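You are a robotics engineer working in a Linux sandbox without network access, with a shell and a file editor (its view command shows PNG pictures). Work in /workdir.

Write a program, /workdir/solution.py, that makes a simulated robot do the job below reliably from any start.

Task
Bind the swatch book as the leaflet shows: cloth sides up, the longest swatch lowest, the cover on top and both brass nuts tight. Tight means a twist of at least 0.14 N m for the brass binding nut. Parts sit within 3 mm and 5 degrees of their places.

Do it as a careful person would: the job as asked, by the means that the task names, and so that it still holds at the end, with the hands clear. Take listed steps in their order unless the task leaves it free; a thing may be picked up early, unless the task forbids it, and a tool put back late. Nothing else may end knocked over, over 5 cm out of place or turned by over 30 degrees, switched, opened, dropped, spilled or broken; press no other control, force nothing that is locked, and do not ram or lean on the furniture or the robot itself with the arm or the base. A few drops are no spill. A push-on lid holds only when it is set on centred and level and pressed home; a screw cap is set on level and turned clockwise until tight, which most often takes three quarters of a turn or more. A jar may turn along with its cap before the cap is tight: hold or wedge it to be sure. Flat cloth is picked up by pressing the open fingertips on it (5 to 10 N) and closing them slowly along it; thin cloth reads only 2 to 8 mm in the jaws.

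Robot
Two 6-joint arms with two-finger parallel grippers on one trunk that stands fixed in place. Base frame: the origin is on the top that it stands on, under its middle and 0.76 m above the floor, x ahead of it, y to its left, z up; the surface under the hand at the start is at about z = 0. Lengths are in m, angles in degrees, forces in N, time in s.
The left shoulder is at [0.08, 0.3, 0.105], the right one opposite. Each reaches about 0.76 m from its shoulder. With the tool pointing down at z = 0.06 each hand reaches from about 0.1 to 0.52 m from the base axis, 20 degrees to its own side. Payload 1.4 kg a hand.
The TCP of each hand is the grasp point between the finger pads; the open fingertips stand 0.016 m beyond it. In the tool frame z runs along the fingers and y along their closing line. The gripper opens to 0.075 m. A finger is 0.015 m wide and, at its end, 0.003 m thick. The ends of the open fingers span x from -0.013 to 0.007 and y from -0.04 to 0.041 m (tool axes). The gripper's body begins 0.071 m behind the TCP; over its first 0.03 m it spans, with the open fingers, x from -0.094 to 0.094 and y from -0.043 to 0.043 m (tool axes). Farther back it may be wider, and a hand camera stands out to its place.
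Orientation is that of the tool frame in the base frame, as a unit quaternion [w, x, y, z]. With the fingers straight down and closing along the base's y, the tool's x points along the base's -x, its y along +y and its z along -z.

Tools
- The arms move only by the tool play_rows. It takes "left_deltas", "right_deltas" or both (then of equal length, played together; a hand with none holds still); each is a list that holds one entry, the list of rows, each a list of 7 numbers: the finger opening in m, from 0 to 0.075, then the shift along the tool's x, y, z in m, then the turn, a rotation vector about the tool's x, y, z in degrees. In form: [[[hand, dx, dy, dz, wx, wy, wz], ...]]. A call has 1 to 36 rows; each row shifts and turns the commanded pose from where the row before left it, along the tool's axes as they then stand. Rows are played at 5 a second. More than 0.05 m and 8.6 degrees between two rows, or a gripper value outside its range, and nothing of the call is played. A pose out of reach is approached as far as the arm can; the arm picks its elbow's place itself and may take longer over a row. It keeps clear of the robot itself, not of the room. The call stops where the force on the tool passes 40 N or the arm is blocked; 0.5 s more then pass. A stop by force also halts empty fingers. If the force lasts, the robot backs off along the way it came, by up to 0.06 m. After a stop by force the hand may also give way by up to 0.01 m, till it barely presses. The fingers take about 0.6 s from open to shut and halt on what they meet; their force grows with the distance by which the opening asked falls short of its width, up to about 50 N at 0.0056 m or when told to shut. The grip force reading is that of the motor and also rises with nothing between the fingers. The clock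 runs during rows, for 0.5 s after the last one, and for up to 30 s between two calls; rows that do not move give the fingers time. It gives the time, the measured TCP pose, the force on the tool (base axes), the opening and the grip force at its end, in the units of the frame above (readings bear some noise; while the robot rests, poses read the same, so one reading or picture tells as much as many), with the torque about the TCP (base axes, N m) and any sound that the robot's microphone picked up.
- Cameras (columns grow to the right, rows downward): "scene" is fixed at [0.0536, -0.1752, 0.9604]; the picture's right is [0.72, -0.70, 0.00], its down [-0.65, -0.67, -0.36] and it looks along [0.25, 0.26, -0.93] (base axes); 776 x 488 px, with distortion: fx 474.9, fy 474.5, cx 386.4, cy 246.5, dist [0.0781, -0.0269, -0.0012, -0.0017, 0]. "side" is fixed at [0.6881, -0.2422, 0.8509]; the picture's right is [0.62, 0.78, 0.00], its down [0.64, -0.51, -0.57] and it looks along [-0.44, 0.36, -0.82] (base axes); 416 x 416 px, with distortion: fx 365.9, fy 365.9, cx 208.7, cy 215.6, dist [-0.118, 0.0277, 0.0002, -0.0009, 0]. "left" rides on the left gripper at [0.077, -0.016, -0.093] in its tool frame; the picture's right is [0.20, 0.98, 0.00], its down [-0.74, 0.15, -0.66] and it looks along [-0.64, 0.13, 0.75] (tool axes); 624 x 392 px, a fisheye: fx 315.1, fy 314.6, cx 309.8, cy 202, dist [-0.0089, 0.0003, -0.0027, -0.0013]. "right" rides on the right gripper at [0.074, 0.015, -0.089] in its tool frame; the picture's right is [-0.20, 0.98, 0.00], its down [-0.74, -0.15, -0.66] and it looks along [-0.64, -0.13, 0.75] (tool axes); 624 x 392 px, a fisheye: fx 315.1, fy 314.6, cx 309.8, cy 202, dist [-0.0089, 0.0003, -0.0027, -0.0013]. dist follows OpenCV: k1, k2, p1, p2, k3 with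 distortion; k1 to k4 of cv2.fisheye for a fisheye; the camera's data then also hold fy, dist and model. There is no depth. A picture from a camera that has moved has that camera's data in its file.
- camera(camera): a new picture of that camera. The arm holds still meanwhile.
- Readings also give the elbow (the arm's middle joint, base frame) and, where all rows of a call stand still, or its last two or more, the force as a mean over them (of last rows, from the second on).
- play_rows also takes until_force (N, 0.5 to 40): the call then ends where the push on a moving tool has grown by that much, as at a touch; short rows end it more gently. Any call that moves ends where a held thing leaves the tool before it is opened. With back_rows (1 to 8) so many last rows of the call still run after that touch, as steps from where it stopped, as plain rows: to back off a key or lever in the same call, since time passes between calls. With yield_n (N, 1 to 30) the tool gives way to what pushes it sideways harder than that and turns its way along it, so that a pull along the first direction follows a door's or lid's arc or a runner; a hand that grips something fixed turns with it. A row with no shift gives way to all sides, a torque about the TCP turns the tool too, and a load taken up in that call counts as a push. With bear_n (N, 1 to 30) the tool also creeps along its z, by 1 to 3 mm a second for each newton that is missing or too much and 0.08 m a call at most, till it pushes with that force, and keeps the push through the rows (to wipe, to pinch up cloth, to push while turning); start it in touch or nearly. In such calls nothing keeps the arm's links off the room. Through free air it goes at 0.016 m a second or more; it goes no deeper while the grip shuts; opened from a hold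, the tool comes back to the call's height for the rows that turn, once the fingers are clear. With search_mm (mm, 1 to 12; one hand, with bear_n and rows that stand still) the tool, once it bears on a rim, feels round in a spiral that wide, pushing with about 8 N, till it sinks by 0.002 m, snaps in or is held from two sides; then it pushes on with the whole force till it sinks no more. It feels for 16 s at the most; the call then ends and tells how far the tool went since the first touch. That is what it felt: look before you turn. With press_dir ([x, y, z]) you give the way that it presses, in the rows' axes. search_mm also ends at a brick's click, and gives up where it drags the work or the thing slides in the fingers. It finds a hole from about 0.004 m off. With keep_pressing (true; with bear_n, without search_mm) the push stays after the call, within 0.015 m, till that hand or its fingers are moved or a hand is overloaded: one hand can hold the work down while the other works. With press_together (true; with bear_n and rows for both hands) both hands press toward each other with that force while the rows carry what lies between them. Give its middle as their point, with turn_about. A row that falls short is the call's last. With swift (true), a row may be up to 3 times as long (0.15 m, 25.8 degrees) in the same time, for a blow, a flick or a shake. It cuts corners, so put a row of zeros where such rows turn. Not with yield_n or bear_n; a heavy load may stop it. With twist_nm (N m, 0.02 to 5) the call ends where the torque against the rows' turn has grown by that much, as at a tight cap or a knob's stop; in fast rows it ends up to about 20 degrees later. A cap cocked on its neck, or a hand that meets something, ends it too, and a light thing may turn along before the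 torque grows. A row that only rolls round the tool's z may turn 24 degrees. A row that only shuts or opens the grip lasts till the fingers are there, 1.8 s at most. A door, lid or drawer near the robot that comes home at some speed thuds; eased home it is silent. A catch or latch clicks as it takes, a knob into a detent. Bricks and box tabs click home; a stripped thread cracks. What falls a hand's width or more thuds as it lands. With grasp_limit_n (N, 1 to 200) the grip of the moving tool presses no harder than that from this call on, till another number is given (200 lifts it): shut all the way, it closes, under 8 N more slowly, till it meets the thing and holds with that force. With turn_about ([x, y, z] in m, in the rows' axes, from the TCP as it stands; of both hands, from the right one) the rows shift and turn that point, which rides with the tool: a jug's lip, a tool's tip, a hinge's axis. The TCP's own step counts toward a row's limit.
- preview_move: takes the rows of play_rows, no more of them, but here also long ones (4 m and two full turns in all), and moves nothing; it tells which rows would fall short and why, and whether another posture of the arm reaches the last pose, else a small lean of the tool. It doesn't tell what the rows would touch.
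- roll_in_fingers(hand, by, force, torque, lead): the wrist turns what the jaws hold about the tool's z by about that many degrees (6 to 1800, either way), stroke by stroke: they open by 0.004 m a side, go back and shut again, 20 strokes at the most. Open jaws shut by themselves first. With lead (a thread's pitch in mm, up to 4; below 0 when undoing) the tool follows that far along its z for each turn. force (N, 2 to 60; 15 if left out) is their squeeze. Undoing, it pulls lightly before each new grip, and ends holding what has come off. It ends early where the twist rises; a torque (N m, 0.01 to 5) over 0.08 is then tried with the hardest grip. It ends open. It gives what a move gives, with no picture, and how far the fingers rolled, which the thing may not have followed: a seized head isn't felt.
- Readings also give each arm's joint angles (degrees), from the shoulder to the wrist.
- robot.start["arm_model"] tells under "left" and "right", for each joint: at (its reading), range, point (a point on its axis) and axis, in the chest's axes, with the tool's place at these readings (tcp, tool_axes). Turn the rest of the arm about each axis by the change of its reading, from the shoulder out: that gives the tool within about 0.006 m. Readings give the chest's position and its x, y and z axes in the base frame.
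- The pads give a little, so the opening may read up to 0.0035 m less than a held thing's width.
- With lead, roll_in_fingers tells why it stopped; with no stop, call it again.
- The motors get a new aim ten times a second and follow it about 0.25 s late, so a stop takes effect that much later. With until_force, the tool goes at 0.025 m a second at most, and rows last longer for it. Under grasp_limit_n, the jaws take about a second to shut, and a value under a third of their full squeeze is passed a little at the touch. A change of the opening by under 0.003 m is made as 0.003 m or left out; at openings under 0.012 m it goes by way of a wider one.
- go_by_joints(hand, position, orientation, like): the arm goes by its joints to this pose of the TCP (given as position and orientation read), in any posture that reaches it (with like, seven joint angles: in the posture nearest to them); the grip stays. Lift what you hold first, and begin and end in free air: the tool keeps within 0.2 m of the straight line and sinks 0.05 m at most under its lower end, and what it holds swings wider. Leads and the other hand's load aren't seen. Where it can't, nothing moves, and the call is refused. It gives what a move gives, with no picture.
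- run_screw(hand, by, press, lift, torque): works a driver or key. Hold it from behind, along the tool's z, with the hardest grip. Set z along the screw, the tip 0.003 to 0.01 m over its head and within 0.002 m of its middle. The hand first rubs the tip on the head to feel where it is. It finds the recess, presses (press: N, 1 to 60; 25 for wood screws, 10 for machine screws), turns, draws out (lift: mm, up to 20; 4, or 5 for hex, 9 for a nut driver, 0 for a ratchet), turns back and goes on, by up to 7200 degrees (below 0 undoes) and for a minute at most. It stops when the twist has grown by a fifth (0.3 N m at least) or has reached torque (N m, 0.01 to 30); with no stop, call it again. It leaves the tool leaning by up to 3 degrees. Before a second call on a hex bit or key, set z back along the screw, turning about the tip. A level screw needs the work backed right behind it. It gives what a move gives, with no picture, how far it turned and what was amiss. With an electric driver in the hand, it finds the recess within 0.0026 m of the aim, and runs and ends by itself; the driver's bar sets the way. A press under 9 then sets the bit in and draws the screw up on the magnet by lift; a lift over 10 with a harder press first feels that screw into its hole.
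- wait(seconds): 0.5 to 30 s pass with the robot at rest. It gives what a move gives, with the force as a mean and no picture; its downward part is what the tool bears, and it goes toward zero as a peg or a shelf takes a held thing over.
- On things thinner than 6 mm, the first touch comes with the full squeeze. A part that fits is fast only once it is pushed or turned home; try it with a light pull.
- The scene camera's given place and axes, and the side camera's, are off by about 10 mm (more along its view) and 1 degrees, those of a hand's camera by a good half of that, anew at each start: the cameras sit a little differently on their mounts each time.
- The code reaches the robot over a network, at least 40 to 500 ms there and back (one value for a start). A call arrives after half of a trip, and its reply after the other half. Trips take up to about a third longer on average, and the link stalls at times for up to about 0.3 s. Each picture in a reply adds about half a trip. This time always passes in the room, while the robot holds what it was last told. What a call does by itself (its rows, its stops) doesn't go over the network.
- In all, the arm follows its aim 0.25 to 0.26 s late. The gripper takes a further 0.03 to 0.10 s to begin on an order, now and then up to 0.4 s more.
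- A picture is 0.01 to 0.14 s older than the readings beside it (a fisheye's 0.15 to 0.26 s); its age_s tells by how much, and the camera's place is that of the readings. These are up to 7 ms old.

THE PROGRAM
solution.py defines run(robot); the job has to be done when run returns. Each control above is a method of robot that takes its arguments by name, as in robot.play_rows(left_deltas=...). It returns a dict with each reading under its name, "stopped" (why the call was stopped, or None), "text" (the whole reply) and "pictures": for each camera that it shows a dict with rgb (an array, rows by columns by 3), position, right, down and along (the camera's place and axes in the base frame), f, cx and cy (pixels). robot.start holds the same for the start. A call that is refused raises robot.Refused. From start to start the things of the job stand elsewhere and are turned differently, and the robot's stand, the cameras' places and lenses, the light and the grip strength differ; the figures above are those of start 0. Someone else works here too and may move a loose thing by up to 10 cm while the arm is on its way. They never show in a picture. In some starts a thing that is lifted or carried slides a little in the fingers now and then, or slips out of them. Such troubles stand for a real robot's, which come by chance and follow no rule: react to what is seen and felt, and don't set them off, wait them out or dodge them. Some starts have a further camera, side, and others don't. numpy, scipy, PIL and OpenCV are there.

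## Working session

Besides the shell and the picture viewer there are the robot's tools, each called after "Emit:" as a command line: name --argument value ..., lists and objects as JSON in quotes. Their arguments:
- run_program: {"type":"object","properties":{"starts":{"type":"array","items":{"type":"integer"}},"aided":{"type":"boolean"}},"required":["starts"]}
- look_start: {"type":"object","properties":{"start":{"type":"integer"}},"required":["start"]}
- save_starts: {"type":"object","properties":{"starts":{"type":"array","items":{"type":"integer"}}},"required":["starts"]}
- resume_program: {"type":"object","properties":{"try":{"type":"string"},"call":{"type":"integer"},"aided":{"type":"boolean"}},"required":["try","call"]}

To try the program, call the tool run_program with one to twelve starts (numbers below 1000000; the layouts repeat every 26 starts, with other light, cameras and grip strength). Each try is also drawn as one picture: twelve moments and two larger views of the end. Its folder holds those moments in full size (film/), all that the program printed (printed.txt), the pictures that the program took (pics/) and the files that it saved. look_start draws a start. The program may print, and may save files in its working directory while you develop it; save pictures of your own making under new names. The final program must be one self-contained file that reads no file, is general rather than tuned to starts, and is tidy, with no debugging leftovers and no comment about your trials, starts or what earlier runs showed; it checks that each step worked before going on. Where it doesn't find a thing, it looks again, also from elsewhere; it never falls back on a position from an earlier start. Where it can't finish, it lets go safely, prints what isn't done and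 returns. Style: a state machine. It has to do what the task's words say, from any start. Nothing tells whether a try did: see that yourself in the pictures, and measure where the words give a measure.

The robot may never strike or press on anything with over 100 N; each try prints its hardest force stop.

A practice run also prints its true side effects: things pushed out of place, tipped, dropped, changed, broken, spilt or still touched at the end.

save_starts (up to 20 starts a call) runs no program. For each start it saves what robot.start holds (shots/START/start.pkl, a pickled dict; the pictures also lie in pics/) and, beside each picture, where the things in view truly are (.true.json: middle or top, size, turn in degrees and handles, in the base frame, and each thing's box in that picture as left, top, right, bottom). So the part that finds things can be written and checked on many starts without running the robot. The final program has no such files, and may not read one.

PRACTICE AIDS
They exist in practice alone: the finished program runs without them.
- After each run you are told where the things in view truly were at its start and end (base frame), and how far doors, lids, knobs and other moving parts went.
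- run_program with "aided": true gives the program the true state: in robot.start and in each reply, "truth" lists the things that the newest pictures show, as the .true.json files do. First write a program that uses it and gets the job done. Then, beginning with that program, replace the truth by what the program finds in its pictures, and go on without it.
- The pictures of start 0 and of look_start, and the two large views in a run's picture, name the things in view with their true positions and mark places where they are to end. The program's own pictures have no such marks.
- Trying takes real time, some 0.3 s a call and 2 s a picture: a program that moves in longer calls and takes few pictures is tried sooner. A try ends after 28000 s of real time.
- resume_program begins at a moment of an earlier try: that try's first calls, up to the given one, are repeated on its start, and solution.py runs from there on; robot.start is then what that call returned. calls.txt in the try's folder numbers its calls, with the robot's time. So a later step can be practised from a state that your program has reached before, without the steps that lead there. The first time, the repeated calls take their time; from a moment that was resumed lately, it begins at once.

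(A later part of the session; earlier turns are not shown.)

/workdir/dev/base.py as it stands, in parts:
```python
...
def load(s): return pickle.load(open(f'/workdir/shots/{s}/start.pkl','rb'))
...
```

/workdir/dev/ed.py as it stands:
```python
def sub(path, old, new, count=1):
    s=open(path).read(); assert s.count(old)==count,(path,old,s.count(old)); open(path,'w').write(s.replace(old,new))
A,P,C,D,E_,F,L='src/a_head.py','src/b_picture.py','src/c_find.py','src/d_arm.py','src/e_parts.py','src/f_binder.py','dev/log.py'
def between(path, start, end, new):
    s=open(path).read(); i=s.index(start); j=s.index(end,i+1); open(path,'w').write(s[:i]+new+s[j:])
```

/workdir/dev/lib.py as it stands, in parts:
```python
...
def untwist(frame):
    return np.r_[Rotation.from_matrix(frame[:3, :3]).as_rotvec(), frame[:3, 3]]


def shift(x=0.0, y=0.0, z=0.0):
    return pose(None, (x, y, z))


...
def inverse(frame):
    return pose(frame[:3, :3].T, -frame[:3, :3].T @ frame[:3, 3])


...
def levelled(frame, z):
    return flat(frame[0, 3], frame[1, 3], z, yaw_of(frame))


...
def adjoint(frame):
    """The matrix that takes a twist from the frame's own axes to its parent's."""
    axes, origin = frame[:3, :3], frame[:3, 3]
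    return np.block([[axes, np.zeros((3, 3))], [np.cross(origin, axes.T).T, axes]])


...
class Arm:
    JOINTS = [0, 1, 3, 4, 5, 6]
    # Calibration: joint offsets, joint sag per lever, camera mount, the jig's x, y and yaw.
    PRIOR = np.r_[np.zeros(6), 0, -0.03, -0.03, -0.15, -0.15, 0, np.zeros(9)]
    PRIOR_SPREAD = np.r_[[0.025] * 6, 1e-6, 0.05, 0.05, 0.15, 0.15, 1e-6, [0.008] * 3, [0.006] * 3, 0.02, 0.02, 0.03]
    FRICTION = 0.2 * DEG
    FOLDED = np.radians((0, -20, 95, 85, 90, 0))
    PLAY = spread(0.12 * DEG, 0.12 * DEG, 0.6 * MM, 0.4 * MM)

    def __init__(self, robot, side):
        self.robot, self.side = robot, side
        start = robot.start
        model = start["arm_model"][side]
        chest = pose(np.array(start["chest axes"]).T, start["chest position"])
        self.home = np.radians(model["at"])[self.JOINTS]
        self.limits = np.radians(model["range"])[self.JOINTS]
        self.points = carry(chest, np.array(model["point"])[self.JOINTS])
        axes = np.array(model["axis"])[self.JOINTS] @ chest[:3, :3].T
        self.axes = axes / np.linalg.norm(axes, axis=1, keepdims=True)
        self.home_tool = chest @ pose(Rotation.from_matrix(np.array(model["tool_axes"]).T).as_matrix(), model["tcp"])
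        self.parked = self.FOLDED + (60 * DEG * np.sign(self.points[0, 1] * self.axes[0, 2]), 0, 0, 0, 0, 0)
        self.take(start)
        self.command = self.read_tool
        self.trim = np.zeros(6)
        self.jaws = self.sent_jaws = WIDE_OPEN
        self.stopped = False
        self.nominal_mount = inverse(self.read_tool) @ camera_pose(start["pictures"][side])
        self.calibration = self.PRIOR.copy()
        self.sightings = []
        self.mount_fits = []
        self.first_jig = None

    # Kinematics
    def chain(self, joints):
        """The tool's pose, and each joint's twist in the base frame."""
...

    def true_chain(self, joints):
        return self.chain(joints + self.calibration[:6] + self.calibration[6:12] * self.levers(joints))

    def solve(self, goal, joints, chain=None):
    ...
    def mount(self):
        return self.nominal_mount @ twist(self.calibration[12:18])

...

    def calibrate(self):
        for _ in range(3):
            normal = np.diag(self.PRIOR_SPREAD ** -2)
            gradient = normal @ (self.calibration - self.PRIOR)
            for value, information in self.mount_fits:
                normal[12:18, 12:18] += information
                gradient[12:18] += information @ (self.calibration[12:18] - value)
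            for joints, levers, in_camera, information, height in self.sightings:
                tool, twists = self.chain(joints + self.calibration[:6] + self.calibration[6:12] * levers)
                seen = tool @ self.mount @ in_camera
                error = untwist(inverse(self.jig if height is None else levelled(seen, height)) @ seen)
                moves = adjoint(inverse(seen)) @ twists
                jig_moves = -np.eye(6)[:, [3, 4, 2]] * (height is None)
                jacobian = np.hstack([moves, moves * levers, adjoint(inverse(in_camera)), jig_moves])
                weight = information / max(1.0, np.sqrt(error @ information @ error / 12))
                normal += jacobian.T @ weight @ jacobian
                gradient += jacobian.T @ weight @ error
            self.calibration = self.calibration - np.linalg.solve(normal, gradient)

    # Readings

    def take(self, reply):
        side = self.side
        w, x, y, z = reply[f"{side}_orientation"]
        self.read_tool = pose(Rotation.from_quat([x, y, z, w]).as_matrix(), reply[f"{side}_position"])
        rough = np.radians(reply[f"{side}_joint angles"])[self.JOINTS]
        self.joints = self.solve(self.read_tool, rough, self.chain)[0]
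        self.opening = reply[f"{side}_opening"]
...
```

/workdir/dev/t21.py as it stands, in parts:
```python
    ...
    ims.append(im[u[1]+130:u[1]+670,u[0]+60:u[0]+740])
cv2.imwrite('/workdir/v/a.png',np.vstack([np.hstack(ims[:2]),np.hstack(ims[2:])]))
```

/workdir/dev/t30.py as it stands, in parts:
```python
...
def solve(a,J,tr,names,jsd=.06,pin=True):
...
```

```bash
cd /workdir && cp -r src /tmp/src_019 && cat > /tmp/e1.py <<'EOF'
exec(open('/workdir/dev/ed.py').read())
sub(D,"""    FOLDED = np.radians((0, -20, 95, 85, 90, 0))
""","""    AHEAD, FOLDED = np.radians((0, 25, 75, 80, 90, 0)), np.radians((0, -20, 95, 85, 90, 0))
""")
sub(D,"""        self.calibration = self.PRIOR.copy()
        self.sightings = []
        self.mount_fits = []
        self.first_jig = None
""","""        self.sightings, self.mount_fits, self.first_jig = [], [], None
        self.adopt(self.PRIOR)
""")
sub(D,"""    def true_chain(self, joints):
        return self.chain(joints + self.calibration[:6] + self.calibration[6:12] * self.levers(joints))
""","""    def true_chain(self, joints, levers=None):
        levers = self.levers(joints) if levers is None else levers
        tool, twists = self.chain(joints + self.calibration[:6] + self.calibration[6:12] * levers)
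        twists[3:] += self.datum_lever @ twists[:3]
        return self.datum @ tool, twists
""")
between(D,"    def calibrate(self):","    # Readings",'''    def adopt(self, calibration):
        """Take on a calibration. Its datum: with the arm straight ahead, the TCP is where it is read."""
        self.calibration, levers = calibration, self.levers(self.AHEAD)
        tool, twists = self.chain(self.AHEAD + calibration[:6] + calibration[6:12] * levers)
        self.datum = shift(*(self.chain(self.AHEAD)[0] - tool)[:3, 3])
        self.datum_lever = adjoint(self.datum)[3:, :3]
        moves = -(adjoint(shift(*-tool[:3, 3])) @ twists)[3:]
        self.datum_moves = np.hstack([moves, moves * levers])

    def calibrate(self):
        for _ in range(3):
            normal = np.diag(self.PRIOR_SPREAD ** -2)
            gradient = normal @ (self.calibration - self.PRIOR)
            for value, information in self.mount_fits:
                normal[12:18, 12:18] += information
                gradient[12:18] += information @ (self.calibration[12:18] - value)
            for joints, levers, in_camera, information, height in self.sightings:
                tool, twists = self.true_chain(joints, levers)
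                seen = tool @ self.mount @ in_camera
                error = untwist(inverse(self.jig if height is None else levelled(seen, height)) @ seen)
                moves = np.hstack([twists, twists * levers])
                moves[3:] += self.datum_moves
                jig_moves = -np.eye(6)[:, [3, 4, 2]] * (height is None)
                jacobian = np.hstack([adjoint(inverse(seen)) @ moves, adjoint(inverse(in_camera)), jig_moves])
                weight = information / max(1.0, np.sqrt(error @ information @ error / 12))
                normal += jacobian.T @ weight @ jacobian
                gradient += jacobian.T @ weight @ error
            self.adopt(self.calibration - np.linalg.solve(normal, gradient))

''')
EOF
python3 /tmp/e1.py && cat > dev/t32.py <<'EOF'
exec(open('/workdir/dev/off.py').read())
data=pickle.load(open('/tmp/cal.pkl','rb'))
def cost(a,S):
    out=[]
    for q,lev,inc,I,h in S:
        seen=a.true_chain(q,lev)[0]@a.mount@inc; e=untwist(inverse(a.jig if h is None else levelled(seen,h))@seen); out.append(np.r_[min(e@I@e,2*np.sqrt(12*(e@I@e))-12) if e@I@e>12 else e@I@e,e])
    return np.array(out)
def study(verbose=True):
  rows=[]
  for run,a,J,tr in data:
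    S=list(a.sightings); a.adopt(Arm.PRIOR)
    k=[i for i,s in enumerate(S) if s[-1] is None][2]+1
    a.sightings=S[:k]; a.calibrate(); a.calibrate(); j3=((a.jig-J)[:2,3]*1e3); c3=cost(a,S)
    a.sightings=S; a.calibrate(); a.calibrate(); c=cost(a,S)
    e=np.array([((a.true_chain(s[0])[0]@a.mount@s[2])-T)[:2,3] for s,T in zip(a.sightings,tr) if T is not None]).reshape(-1,2)*1e3
    rows.append(np.r_[j3,(a.jig-J)[:2,3]*1e3,c[:,0].mean(),np.sqrt((c3[:,6]**2).mean())*1e3,np.degrees(np.sqrt((c3[:,1:3]**2).mean())),np.sqrt((e**2).mean()) if len(e) else 0,a.calibration[:12]])
    if verbose and len(S)>16: print(run[:3],run[9:],a.side[0],len(S),'jig3',j3.round(),'jig',((a.jig-J)[:2,3]*1e3).round(),f'cost {c[:,0].mean():.1f}','parts',e.mean(0).round() if len(e) else '',np.degrees(a.calibration[:6]).round(1),a.calibration[7:11].round(2))
  rows=np.array(rows); print('rms jig3, jig, cost, z3, tilt3, parts',np.sqrt((rows[:,:8]**2).mean(0))); big=np.array([len(d[3])>16 for d in data])
  print('mean',np.degrees(rows[big,8:14].mean(0)),rows[big,14:].mean(0)); print('sd',np.degrees(rows[big,8:14].std(0)),rows[big,14:].std(0))
if __name__=='__main__': study()
EOF
python3 dev/t32.py
```

```text
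015 0 l 52 jig3 [1. 0.] jig [ 3. -4.] cost 5.1 parts [ 1. -3.] [-0.7  0.6 -0.1 -1.   0.9  0.4] [ 0.01  0.04 -0.27 -0.18]
015 1 l 46 jig3 [ 0. -1.] jig [-1. -0.] cost 2.7 parts [-1.  0.] [ 0.7 -0.4  0.5  0.2  2.1  1.6] [-0.02  0.03 -0.21 -0.24]
015 18 l 43 jig3 [ 1. -1.] jig [-1.  1.] cost 3.6 parts [-1.  1.] [ 0.3 -1.   0.6 -0.4 -0.9 -0.3] [-0.04  0.03 -0.16 -0.26]
015 2 l 51 jig3 [-3.  2.] jig [-4.  5.] cost 4.4 parts [-6.  4.] [ 2.1 -0.8  1.   2.3  0.1 -2.8] [-0.03  0.03 -0.18 -0.33]
015 21 l 34 jig3 [ 1. -2.] jig [ 0. -3.] cost 3.8 parts [-1. -2.] [0.1 0.  0.6 0.8 1.9 0.4] [-0.   -0.03 -0.2  -0.27]
015 21 r 24 jig3 [2. 6.] jig [ 6. -1.] cost 5.8 parts [3. 0.] [-0.8 -3.  -0.8 -0.7 -0.8 -2.6] [-0.11 -0.09 -0.08 -0.01]
015 25 l 29 jig3 [ 2. -1.] jig [ 3. -1.] cost 3.5 parts [ 0. -1.] [-0.8 -0.9  0.  -0.  -0.4 -0.1] [-0.04 -0.03 -0.12 -0.16]
015 25 r 23 jig3 [5. 6.] jig [9. 4.] cost 6.2 parts [5. 2.] [-1.  -1.3 -1.7 -0.   1.3  1.4] [-0.05 -0.05 -0.06 -0.16]
015 7 l 40 jig3 [-0. -1.] jig [-4.  5.] cost 9.0 parts [-5.  4.] [ 2.3 -1.  -0.1  3.  -0.2  0.5] [-0.05 -0.07 -0.06 -0.17]
016 27 l 49 jig3 [-1. -1.] jig [-2.  2.] cost 3.2 parts [-3.  2.] [ 1.7 -0.9  0.9  0.1  2.2  1.8] [-0.03  0.03 -0.21 -0.22]
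016 31 l 35 jig3 [1. 0.] jig [ 4. -4.] cost 8.5 parts [ 1. -3.] [-0.6 -0.1  0.4  2.2  2.8  0.7] [-0.02 -0.06 -0.09 -0.19]
016 34 l 44 jig3 [-1.  1.] jig [ 1. -2.] cost 2.7 parts [ 0. -1.] [-0.7 -0.3  0.9  1.   0.2  0.5] [-0.01  0.01 -0.18 -0.15]
016 35 l 30 jig3 [ 1. -0.] jig [ 0. -1.] cost 7.1 parts [-2. -1.] [-0.4  0.1  1.4 -0.9  1.3 -1. ] [ 0.    0.   -0.15  0.01]
016 35 r 18 jig3 [3. 6.] jig [4. 1.] cost 4.1 parts [2. 1.] [-0.6 -2.2 -0.4  0.7 -0.2  1.5] [-0.09 -0.08 -0.18 -0.1 ]
016 38 l 30 jig3 [ 1. -2.] jig [ 1. -2.] cost 3.9 parts [-1. -1.] [-0.1  0.1  1.4  3.7  0.5  3. ] [-0.01  0.06 -0.18 -0.23]
016 39 l 31 jig3 [-2. -0.] jig [-2. -0.] cost 4.0 parts [-2.  0.] [-0.2  0.2  1.3  2.2 -1.3  2.3] [-0.   -0.   -0.23 -0.22]
016 39 r 18 jig3 [2. 3.] jig [ 3. -0.] cost 5.2 parts [2. 1.] [ 0.6 -2.8 -0.5 -1.2  2.5 -1.6] [-0.09 -0.07 -0.1  -0.01]
016 41 l 45 jig3 [ 2. -1.] jig [-2.  2.] cost 6.0 parts [-2.  2.] [ 1.3 -1.5  0.6 -0.9  2.7  2.2] [-0.06  0.   -0.22 -0.33]
016 44 l 50 jig3 [ 0. -0.] jig [-2.  3.] cost 4.0 parts [-2.  3.] [ 1.1 -1.1  0.1 -0.5 -0.9 -0.3] [-0.05 -0.01 -0.19 -0.29]
019 56 l 35 jig3 [ 0. -3.] jig [ 2. -2.] cost 6.6 parts [-0. -1.] [-0.9 -0.2  0.2 -1.3 -1.   3. ] [ 0.    0.02 -0.17 -0.21]
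019 57 l 38 jig3 [-0. -2.] jig [ 3. -3.] cost 6.9 parts [-1. -2.] [-0.1 -0.7  0.5  2.7  2.7  0.7] [-0.04 -0.02 -0.1  -0.29]
019 58 l 37 jig3 [-0.  2.] jig [ 4. -1.] cost 4.9 parts [ 1. -0.] [-1.4 -0.6 -1.2 -4.4 -2.4 -0.7] [-0.02 -0.02 -0.05 -0.23]
019 58 r 35 jig3 [8. 3.] jig [14.  5.] cost 5.4 parts [5. 1.] [-1.6 -0.8 -0.3  2.3  0.6 -0.2] [-0.04 -0.05 -0.13 -0.21]
019 61 l 39 jig3 [-1.  0.] jig [-0. -2.] cost 5.6 parts [-1. -1.] [ 0.1  0.4  0.4  0.3  1.4 -1.5] [ 0.    0.04 -0.14 -0.09]
019 61 r 17 jig3 [-3.  3.] jig [-1. -2.] cost 4.2 parts [-1. -2.] [ 0.3 -2.3  0.2  0.4 -0.   2.3] [-0.09 -0.07 -0.08 -0.3 ]
019 62 l 45 jig3 [-1. -2.] jig [-1.  0.] cost 5.9 parts [-1. -0.] [ 0.2 -1.2  0.5  2.6  0.3 -1.7] [-0.06 -0.   -0.14 -0.31]
019 64 l 37 jig3 [ 1. -3.] jig [ 6. -3.] cost 3.5 parts [ 2. -2.] [-1.1 -0.2  1.1  4.4  0.7  2.5] [-0.01  0.06 -0.15 -0.26]
019 67 l 32 jig3 [ 2. -4.] jig [ 2. -4.] cost 3.6 parts [-2. -0.] [-0.6  0.5  0.3 -1.3  2.7  2.1] [ 0.01  0.02 -0.12 -0.21]
019 68 l 49 jig3 [-5.  0.] jig [-3.  2.] cost 4.0 parts [-4.  2.] [ 1.  -0.8  1.5  3.1 -0.4 -4.6] [-0.05  0.07 -0.25 -0.35]
019 70 l 47 jig3 [-0.  0.] jig [-2.  3.] cost 4.9 parts [-2.  3.] [ 1.  -1.   0.3 -0.6 -0.9 -0.2] [-0.04  0.   -0.22 -0.33]
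019 72 l 41 jig3 [-3. -0.] jig [-3. -0.] cost 5.9 parts [-2. -0.] [ 1.   0.5  0.6 -0.   1.7 -3.3] [ 0.01  0.02 -0.11 -0.25]
019 73 l 27 jig3 [-1. -3.] jig [-0. -2.] cost 3.4 parts [-1. -1.] [0.3 0.  0.7 1.1 1.9 0.5] [-0.    0.   -0.25 -0.29]
019 73 r 19 jig3 [-1.  3.] jig [ 5. -2.] cost 7.2 parts [ 1. -1.] [-0.5 -3.2 -0.5 -0.7 -0.8 -2.4] [-0.12 -0.09  0.03 -0.33]
019 76 l 46 jig3 [-2.  1.] jig [ 0. -0.] cost 3.9 parts [-1.  0.] [-0.9 -0.2  0.1  1.2 -2.5 -0.6] [-0.02 -0.01 -0.13 -0.25]
rms jig3, jig, cost, z3, tilt3, parts [2.56 3.01 4.21 2.61 6.09 1.56 0.43 3.15]
mean [ 0.04 -0.77  0.31  0.6   0.53  0.1 ] [ 0.   -0.03 -0.01 -0.15 -0.22  0.  ]
sd [0.96 0.98 0.72 1.77 1.46 1.86] [0.   0.03 0.04 0.07 0.09 0.  ]
```

```bash
cd /workdir && cat > /tmp/t.py <<'EOF'
exec(open('/workdir/dev/t32.py').read().split("if __name__")[0])
for js,m,ss in (([.009,.015,.015,.04,.04,.04],[0,-.03,-.02,-.15,-.25,0],[1e-6,.04,.04,.1,.15,1e-6]),([.009,.01,.01,.04,.04,.04],[0,-.02,-.02,-.15,-.25,0],[1e-6,.03,.03,.1,.15,1e-6]),([.009,.02,.02,.04,.04,.04],[0,-.03,-.02,-.15,-.25,0],[1e-6,.05,.05,.15,.15,1e-6])):
    Arm.PRIOR_SPREAD[:12]=js+ss; Arm.PRIOR[6:12]=m; study(False)
EOF
python3 /tmp/t.py
```

```text
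rms jig3, jig, cost, z3, tilt3, parts [2.2  2.92 2.23 1.96 6.14 1.52 0.43 1.88]
mean [ 0.   -0.69  0.23  0.63  0.52  0.09] [ 0.   -0.03 -0.01 -0.15 -0.27  0.  ]
sd [0.2  0.82 0.43 1.94 1.46 1.9 ] [0.   0.03 0.03 0.04 0.08 0.  ]
rms jig3, jig, cost, z3, tilt3, parts [2.16 2.89 2.11 2.07 6.24 1.47 0.43 1.89]
mean [-0.   -0.53  0.11  0.61  0.51  0.08] [ 0.   -0.03 -0.01 -0.15 -0.27  0.  ]
sd [0.2  0.63 0.28 1.98 1.46 1.91] [0.   0.02 0.02 0.04 0.08 0.  ]
rms jig3, jig, cost, z3, tilt3, parts [2.22 2.89 2.32 1.94 6.09 1.57 0.43 1.89]
mean [ 0.01 -0.76  0.33  0.63  0.52  0.1 ] [ 0.   -0.03 -0.   -0.15 -0.27  0.  ]
sd [0.2  0.93 0.59 1.92 1.46 1.9 ] [0.   0.03 0.04 0.06 0.08 0.  ]
```

```bash
cd /workdir && cat > /tmp/e2.py <<'EOF'
exec(open('/workdir/dev/ed.py').read())
between(D,"    PRIOR = np.r_","    FRICTION","""    PRIOR = np.r_[np.zeros(6), 0, -0.03, -0.02, -0.15, -0.25, 0, np.zeros(9)]
    PRIOR_SPREAD = np.r_[0.009, 0.015, 0.015, 0.04, 0.04, 0.04, 1e-6, 0.04, 0.04, 0.1, 0.15, 1e-6,
                         [0.008] * 3, [0.006] * 3, 0.02, 0.02, 0.03]
""")
EOF
python3 /tmp/e2.py; python3 - <<'EOF'
import json,glob
for s in (18,4,9):
    seen={}
    for f in glob.glob(f'/workdir/shots/{s}/pics/*.true.json'):
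        d=json.load(open(f)); d=d if isinstance(d,list) else d.get('things',d)
        for x in d: seen[x['name']]=x
    print(s)
    for n,x in seen.items():
        if 'swatch' not in n or 'leaf' in n: print('  ',n,{k:v for k,v in x.items() if k not in('name','box','handles')})
EOF
```

```text
18
   brass binding nut {'centre': [0.483, -0.15, 0.007], 'size': [0.021, 0.021, 0.014], 'yaw': 104.0, 'tilt': 0, 'foot_top_z': [0.0, 0.014]}
   rain hood {'centre': [0.36, -0.3, 0.016], 'size': [0.09, 0.09, 0.032], 'yaw': 0.0, 'tilt': 0, 'foot_top_z': [0.0, 0.032]}
   cover pole {'centre': [0.38, -0.45, 0.099], 'size': [0.14, 0.14, 0.197], 'yaw': 0.0, 'tilt': 0, 'foot_top_z': [0.0, 0.197]}
   knurled hood nut {'centre': [0.5, -0.39, 0.012], 'size': [0.034, 0.034, 0.024], 'yaw': 0.0, 'tilt': 0, 'foot_top_z': [0.0, 0.024]}
4
   brass binding nut {'centre': [0.473, -0.015, 0.007], 'size': [0.021, 0.021, 0.014], 'yaw': -36.0, 'tilt': 0, 'foot_top_z': [0.0, 0.014]}
   rain hood {'centre': [0.36, -0.4, 0.016], 'size': [0.09, 0.09, 0.032], 'yaw': 0.0, 'tilt': 0, 'foot_top_z': [0.0, 0.032]}
   cracked louver {'centre': [0.23, -0.41, 0.017], 'size': [0.054, 0.054, 0.034], 'yaw': 0.0, 'tilt': 0, 'foot_top_z': [0.0, 0.034]}
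   knurled hood nut {'centre': [0.5, -0.49, 0.012], 'size': [0.034, 0.034, 0.024], 'yaw': 0.0, 'tilt': 0, 'foot_top_z': [0.0, 0.024]}
9
   brass binding nut {'centre': [0.382, 0.165, 0.007], 'size': [0.021, 0.021, 0.014], 'yaw': 130.0, 'tilt': 0, 'foot_top_z': [0.0, 0.014]}
   rain hood {'centre': [0.36, -0.4, 0.016], 'size': [0.09, 0.09, 0.032], 'yaw': 0.0, 'tilt': 0, 'foot_top_z': [0.0, 0.032]}
   cracked louver {'centre': [0.23, -0.41, 0.017], 'size': [0.054, 0.054, 0.034], 'yaw': 0.0, 'tilt': 0, 'foot_top_z': [0.0, 0.034]}
```

View /workdir/shots/18/pics/000_scene.png

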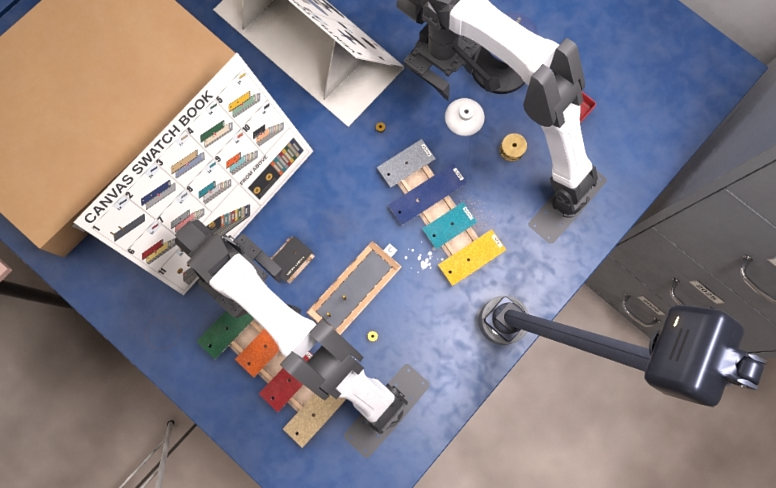

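```bash
cd /workdir && grep -n -B3 -A3 "leant\|40 N" runs/019_start70/log.txt | cut -c1-260 | head -60; grep -ho "! [0-9]* [a-z_]* .*" runs/019_*/log.txt | sed 's/^! [0-9]* //; s/{[^}]*}//; s/[-0-9.]\+/N/g' | sort | uniq -c | sort -rn | head -20 | cut -c1-330
```

```text
298- 608.5 #353 choose [10] left
299-    plan right (488.8 -155.3 14.0 yaw -90.0 tilt 0.0 0.0) S 10 via stopover over 2
300- 608.5 #356 approach [10] left
301:    ! 358 play_rows {} the right forearm leant on something, up to 8 N
302-  SETBACK the right arm was stopped: it fell short
303- 624.4 #358 recover [10] right
304:    ! 359 play_rows {} the right forearm leant on something, up to 6 N
305:    ! 360 play_rows {} the right forearm leant on something, up to 6 N
306-    seen 0@(465,-151,13,-0)
307- 626.2 #361 choose [10] right
308-    plan right (464.6 -151.2 12.7 yaw -90.0 tilt 0.0 0.0) S 10 via stopover over 0
309- 626.2 #364 approach [10] right
310:    ! 365 play_rows {} the right forearm leant on something, up to 14 N
311-  SETBACK the right arm was stopped: it fell short
312- 633.8 #365 recover [10] right
313:    ! 366 play_rows {} the right forearm leant on something, up to 13 N
314:    ! 367 play_rows {} the right forearm leant on something, up to 13 N
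315-    seen 0@(462,-152,9,0)
316- 635.6 #368 choose [10] right
317-    plan right (462.3 -152.3 8.6 yaw 105.0 tilt 0.0 0.0) S -10 via stopover over 0
318- 635.6 #371 approach [10] right
319:    ! 372 play_rows {} the right forearm leant on something, up to 18 N / stops so far: 1, the hardest at 40 N / stopped in row 11 (right hand): the force on the tool passed its limit at 40 N (the readings are from after the stop); the commanded pose is no
320:  SETBACK the right arm was stopped: stopped in row 11 (right hand): the force on the tool passed its limit at 40 N (the readings are from after the stop); the commanded pose is now the measured one
321- 643.2 #372 recover [10] right
322:    ! 373 play_rows {} stops so far: 1, the hardest at 40 N
323:    ! 374 play_rows {} stops so far: 1, the hardest at 40 N
324-    seen 0@(465,-155,13,0)
325- 645.0 #375 choose [10] right
326-    plan right (465.2 -155.2 12.8 yaw 105.0 tilt 0.0 0.0) S -10 via stopover over 0
327- 645.0 #378 approach [10] right
328:    ! 379 play_rows {} stops so far: 1, the hardest at 40 N
329-    seen 0@(462,-153,13,-0)
330-    measure (462.2 -153.3 6.9 yaw -0.0 tilt 0.0 0.0) rim:47/48 bore:20/20 wall:18/22 TRUE(279 236 54 yaw 177 tilt 0) TRUE(483 -150 7 yaw 104 tilt 0)
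331-    plan right (462.2 -153.3 13.9 yaw 105.0 tilt 0.0 0.0) S -10 via stopover over 0
332- 655.0 #383 grasp [10] right
333:    ! 384 play_rows {} stops so far: 1, the hardest at 40 N
334-    measure (460.2 -154.2 7.0 yaw 105.0 tilt 0.0 0.0) rim:43/48 bore:17/20 wall:18/22 TRUE(279 236 54 yaw 177 tilt 0) TRUE(483 -150 7 yaw 104 tilt 0)
335:    ! 386 play_rows {} stops so far: 1, the hardest at 40 N
336:    ! 387 play_rows {'grasp_limit_n': 200} stops so far: 1, the hardest at 40 N
337:    ! 388 play_rows {} stops so far: 1, the hardest at 40 N
338- 665.0 #388 set_down [10] right
339-    held  [0.4 -0.0 -0.3 | 0.2 -1.5 0.0] at [342.8 205.7 33.8 | -1.7 -0.9 -163.4] rim:39/48 bore:10/20 wall:17/22 op 19.7 TRUE(279 236 54 yaw 177 tilt 0) TRUE(478 -153 88 yaw 104 tilt 1)
340:    ! 392 play_rows {} stops so far: 1, the hardest at 40 N
341-    held  [0.5 -0.1 -0.4 | 0.1 -1.1 0.0] at [58.0 -96.2 26.4 | -0.7 -0.3 45.3] rim:37/48 bore:11/20 wall:17/22 op 19.7 TRUE(279 236 54 yaw 177 tilt 0) TRUE(186 136 78 yaw -48 tilt 3)
342:    ! 394 play_rows {} stops so far: 1, the hardest at 40 N
343:    ! 395 play_rows {} stops so far: 1, the hardest at 40 N
344:    ! 396 play_rows {} stops so far: 1, the hardest at 40 N
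345:    ! 397 play_rows {} stops so far: 1, the hardest at 40 N
346-    seen 0@(165,141,18,-0)
347- 681.0 #398 choose [10] right
348-    plan left (164.6 141.4 18.4 yaw -90.0 tilt 0.0 0.0) S 0  over 0
349- 681.0 #399 approach [10] right
350:    ! 400 play_rows {} stops so far: 1, the hardest at 40 N
351:    ! 401 play_rows {} stops so far: 1, the hardest at 40 N
352-    seen 0@(184,135,15,-0)
353-    measure (184.6 134.9 7.0 yaw -0.0 tilt 0.0 0.0) rim:48/48 bore:18/20 wall:20/22 TRUE(279 236 54 yaw 177 tilt 0) TRUE(187 139 7 yaw -48 tilt 0)
354-    plan left (184.6 134.9 14.0 yaw -90.0 tilt 0.0 0.0) S 0  over 0
355- 695.3 #403 grasp [10] left
356:    ! 404 play_rows {} stops so far: 1, the hardest at 40 N
357-    measure (184.9 134.5 7.1 yaw -90.0 tilt 0.0 0.0) rim:41/48 bore:17/20 wall:17/22 TRUE(279 236 54 yaw 177 tilt 0) TRUE(187 139 7 yaw -48 tilt 0)
     51 play_rows  stops so far: N, the hardest at N N
     44 play_rows  stopped in row N (left hand): the torque grew by the amount asked; the commanded pose is now the measured one
      6 play_rows  the right forearm leant on something, up to N N
      3 play_rows  stopped in row N (left hand): the held thing left the tool; the commanded pose is now the measured one
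      2 play_rows  stops so far: N, the hardest at N N / stopped in row N (left hand): the torque grew by the amount asked; the commanded pose is now the measured one
      1 play_rows  the right forearm leant on something, up to N N / stops so far: N, the hardest at N N / stopped in row N (right hand): the force on the tool passed its limit at N N (the readings are from after the stop); the commanded pose is now the measured one
      1 play_rows  left hand out of reach, approached as far as the arm can: row N (row N: joint N at its end (N is at the shoulder); short by N m and N degrees)
```

```bash
cd /workdir && python3 - <<'EOF'
import json,glob
for s in range(26):
    seen={}
    for f in glob.glob(f'/workdir/shots/{s}/pics/*.true.json'):
        d=json.load(open(f)); d=d if isinstance(d,list) else d.get('things',d)
        for x in d: seen[x['name'],round(x['centre'][0],2),round(x['centre'][1],2)]=x
    jy=[x['centre'][1] for k,x in seen.items() if 'book back' in k[0]]
    jy=jy[0]+.053 if jy else float('nan')
    print(s,round(jy,2),[(k[0][:9],x['centre'][0],round(x['centre'][1]-jy,2)) for k,x in seen.items() if x['centre'][0]>.40 and ('swatch' in k[0] or 'binding' in k[0] or 'book cover' in k[0])])
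EOF
```

```text
0 nan [('green can', 0.442, nan), ('grey canv', 0.433, nan), ('swatch bo', 0.443, nan)]
1 nan [('green can', 0.484, nan), ('grey canv', 0.404, nan), ('swatch bo', 0.437, nan), ('swatch re', 0.437, nan)]
2 nan [('green can', 0.427, nan), ('swatch bo', 0.436, nan), ('brass bin', 0.441, nan), ('brass bin', 0.415, nan)]
3 nan [('green can', 0.405, nan), ('grey canv', 0.447, nan), ('brass bin', 0.475, nan)]
4 nan [('green can', 0.42, nan), ('swatch bo', 0.439, nan), ('brass bin', 0.473, nan)]
5 nan [('green can', 0.444, nan), ('grey canv', 0.437, nan), ('swatch bo', 0.412, nan)]
6 nan [('green can', 0.429, nan), ('grey canv', 0.451, nan), ('swatch bo', 0.415, nan)]
7 nan [('green can', 0.403, nan), ('grey canv', 0.421, nan), ('swatch bo', 0.404, nan), ('swatch re', 0.404, nan)]
8 nan [('green can', 0.445, nan), ('grey canv', 0.459, nan), ('brass bin', 0.503, nan)]
9 nan [('green can', 0.436, nan), ('grey canv', 0.429, nan), ('swatch bo', 0.416, nan), ('brass bin', 0.538, nan), ('swatch re', 0.416, nan)]
10 nan [('green can', 0.479, nan), ('swatch bo', 0.404, nan), ('brass bin', 0.483, nan), ('swatch re', 0.404, nan)]
11 nan [('green can', 0.455, nan), ('grey canv', 0.473, nan)]
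12 nan [('green can', 0.424, nan), ('grey canv', 0.438, nan), ('swatch bo', 0.422, nan), ('brass bin', 0.419, nan)]
13 nan [('green can', 0.461, nan), ('grey canv', 0.475, nan), ('swatch bo', 0.417, nan)]
14 nan [('green can', 0.435, nan), ('swatch bo', 0.443, nan), ('swatch re', 0.443, nan)]
15 nan [('green can', 0.488, nan), ('grey canv', 0.467, nan), ('orange ca', 0.406, nan)]
16 nan [('green can', 0.448, nan), ('swatch bo', 0.416, nan), ('brass bin', 0.481, nan)]
17 nan [('green can', 0.448, nan), ('grey canv', 0.401, nan), ('swatch bo', 0.418, nan), ('swatch re', 0.418, nan)]
18 nan [('green can', 0.421, nan), ('swatch bo', 0.427, nan), ('brass bin', 0.483, nan), ('swatch re', 0.427, nan)]
19 nan [('green can', 0.454, nan), ('brass bin', 0.486, nan)]
20 nan [('green can', 0.461, nan), ('grey canv', 0.451, nan), ('swatch bo', 0.414, nan), ('brass bin', 0.524, nan)]
21 nan [('green can', 0.423, nan), ('grey canv', 0.469, nan), ('swatch bo', 0.421, nan)]
22 nan [('green can', 0.49, nan), ('grey canv', 0.455, nan), ('orange ca', 0.406, nan), ('swatch bo', 0.433, nan), ('brass bin', 0.401, nan)]
23 nan [('green can', 0.419, nan), ('brass bin', 0.435, nan)]
24 nan [('green can', 0.416, nan), ('swatch bo', 0.407, nan), ('brass bin', 0.439, nan), ('swatch re', 0.407, nan)]
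25 0.06 [('green can', 0.448, 0.26), ('grey canv', 0.445, -0.28)]
```

```bash
cd /workdir && ls runs/019_start70/film runs/019_start70/pics | tr '\n' ' ' | cut -c1-600; python3 - <<'EOF'
import cv2,numpy as np,json,glob,os
ims=[]
for s in range(26):
    f=f'/workdir/shots/{s}/pics/000_side.png'
    if os.path.exists(f): ims.append((s,cv2.imread(f)))
print([s for s,_ in ims],[i.shape for _,i in ims][:3])
ims=[cv2.putText(cv2.resize(i,(400,400)),str(s),(5,25),0,1,(0,0,255),2) for s,i in ims[:12]]
while len(ims)%4: ims.append(ims[0]*0)
cv2.imwrite('/workdir/v/a.png',np.vstack([np.hstack(ims[i:i+4]) for i in range(0,len(ims),4)]))
EOF
```

```text
runs/019_start70/film: 00_0s.png 01_52s.png 02_75s.png 03_114s.png 04_136s.png 05_197s.png 06_248s.png 07_356s.png 08_442s.png 09_624s.png 10_735s.png 11_838s.png  runs/019_start70/pics: 000_left.json 000_left.png 000_right.json 000_right.png 000_scene.json 000_scene.png 000_side.json 000_side.png 004_left.json 004_left.png 007_left.json 007_left.png 009_left.json 009_left.png 015_right.json 015_right.png 017_right.json 017_right.png 020_right.json 020_right.png 025_left.json 025_left.png 027_left.json 027_left.png 030_left.json 030_left.png 032_left.json 032_left.png 035_left.json 035_left.pn
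[0, 1, 2, 3, 4, 5, 6, 7, 8, 9, 10, 11, 12, 13, 14, 15, 16, 17, 18, 19, 20, 21, 22, 23, 24, 25] [(416, 416, 3), (416, 416, 3), (416, 416, 3)]
```

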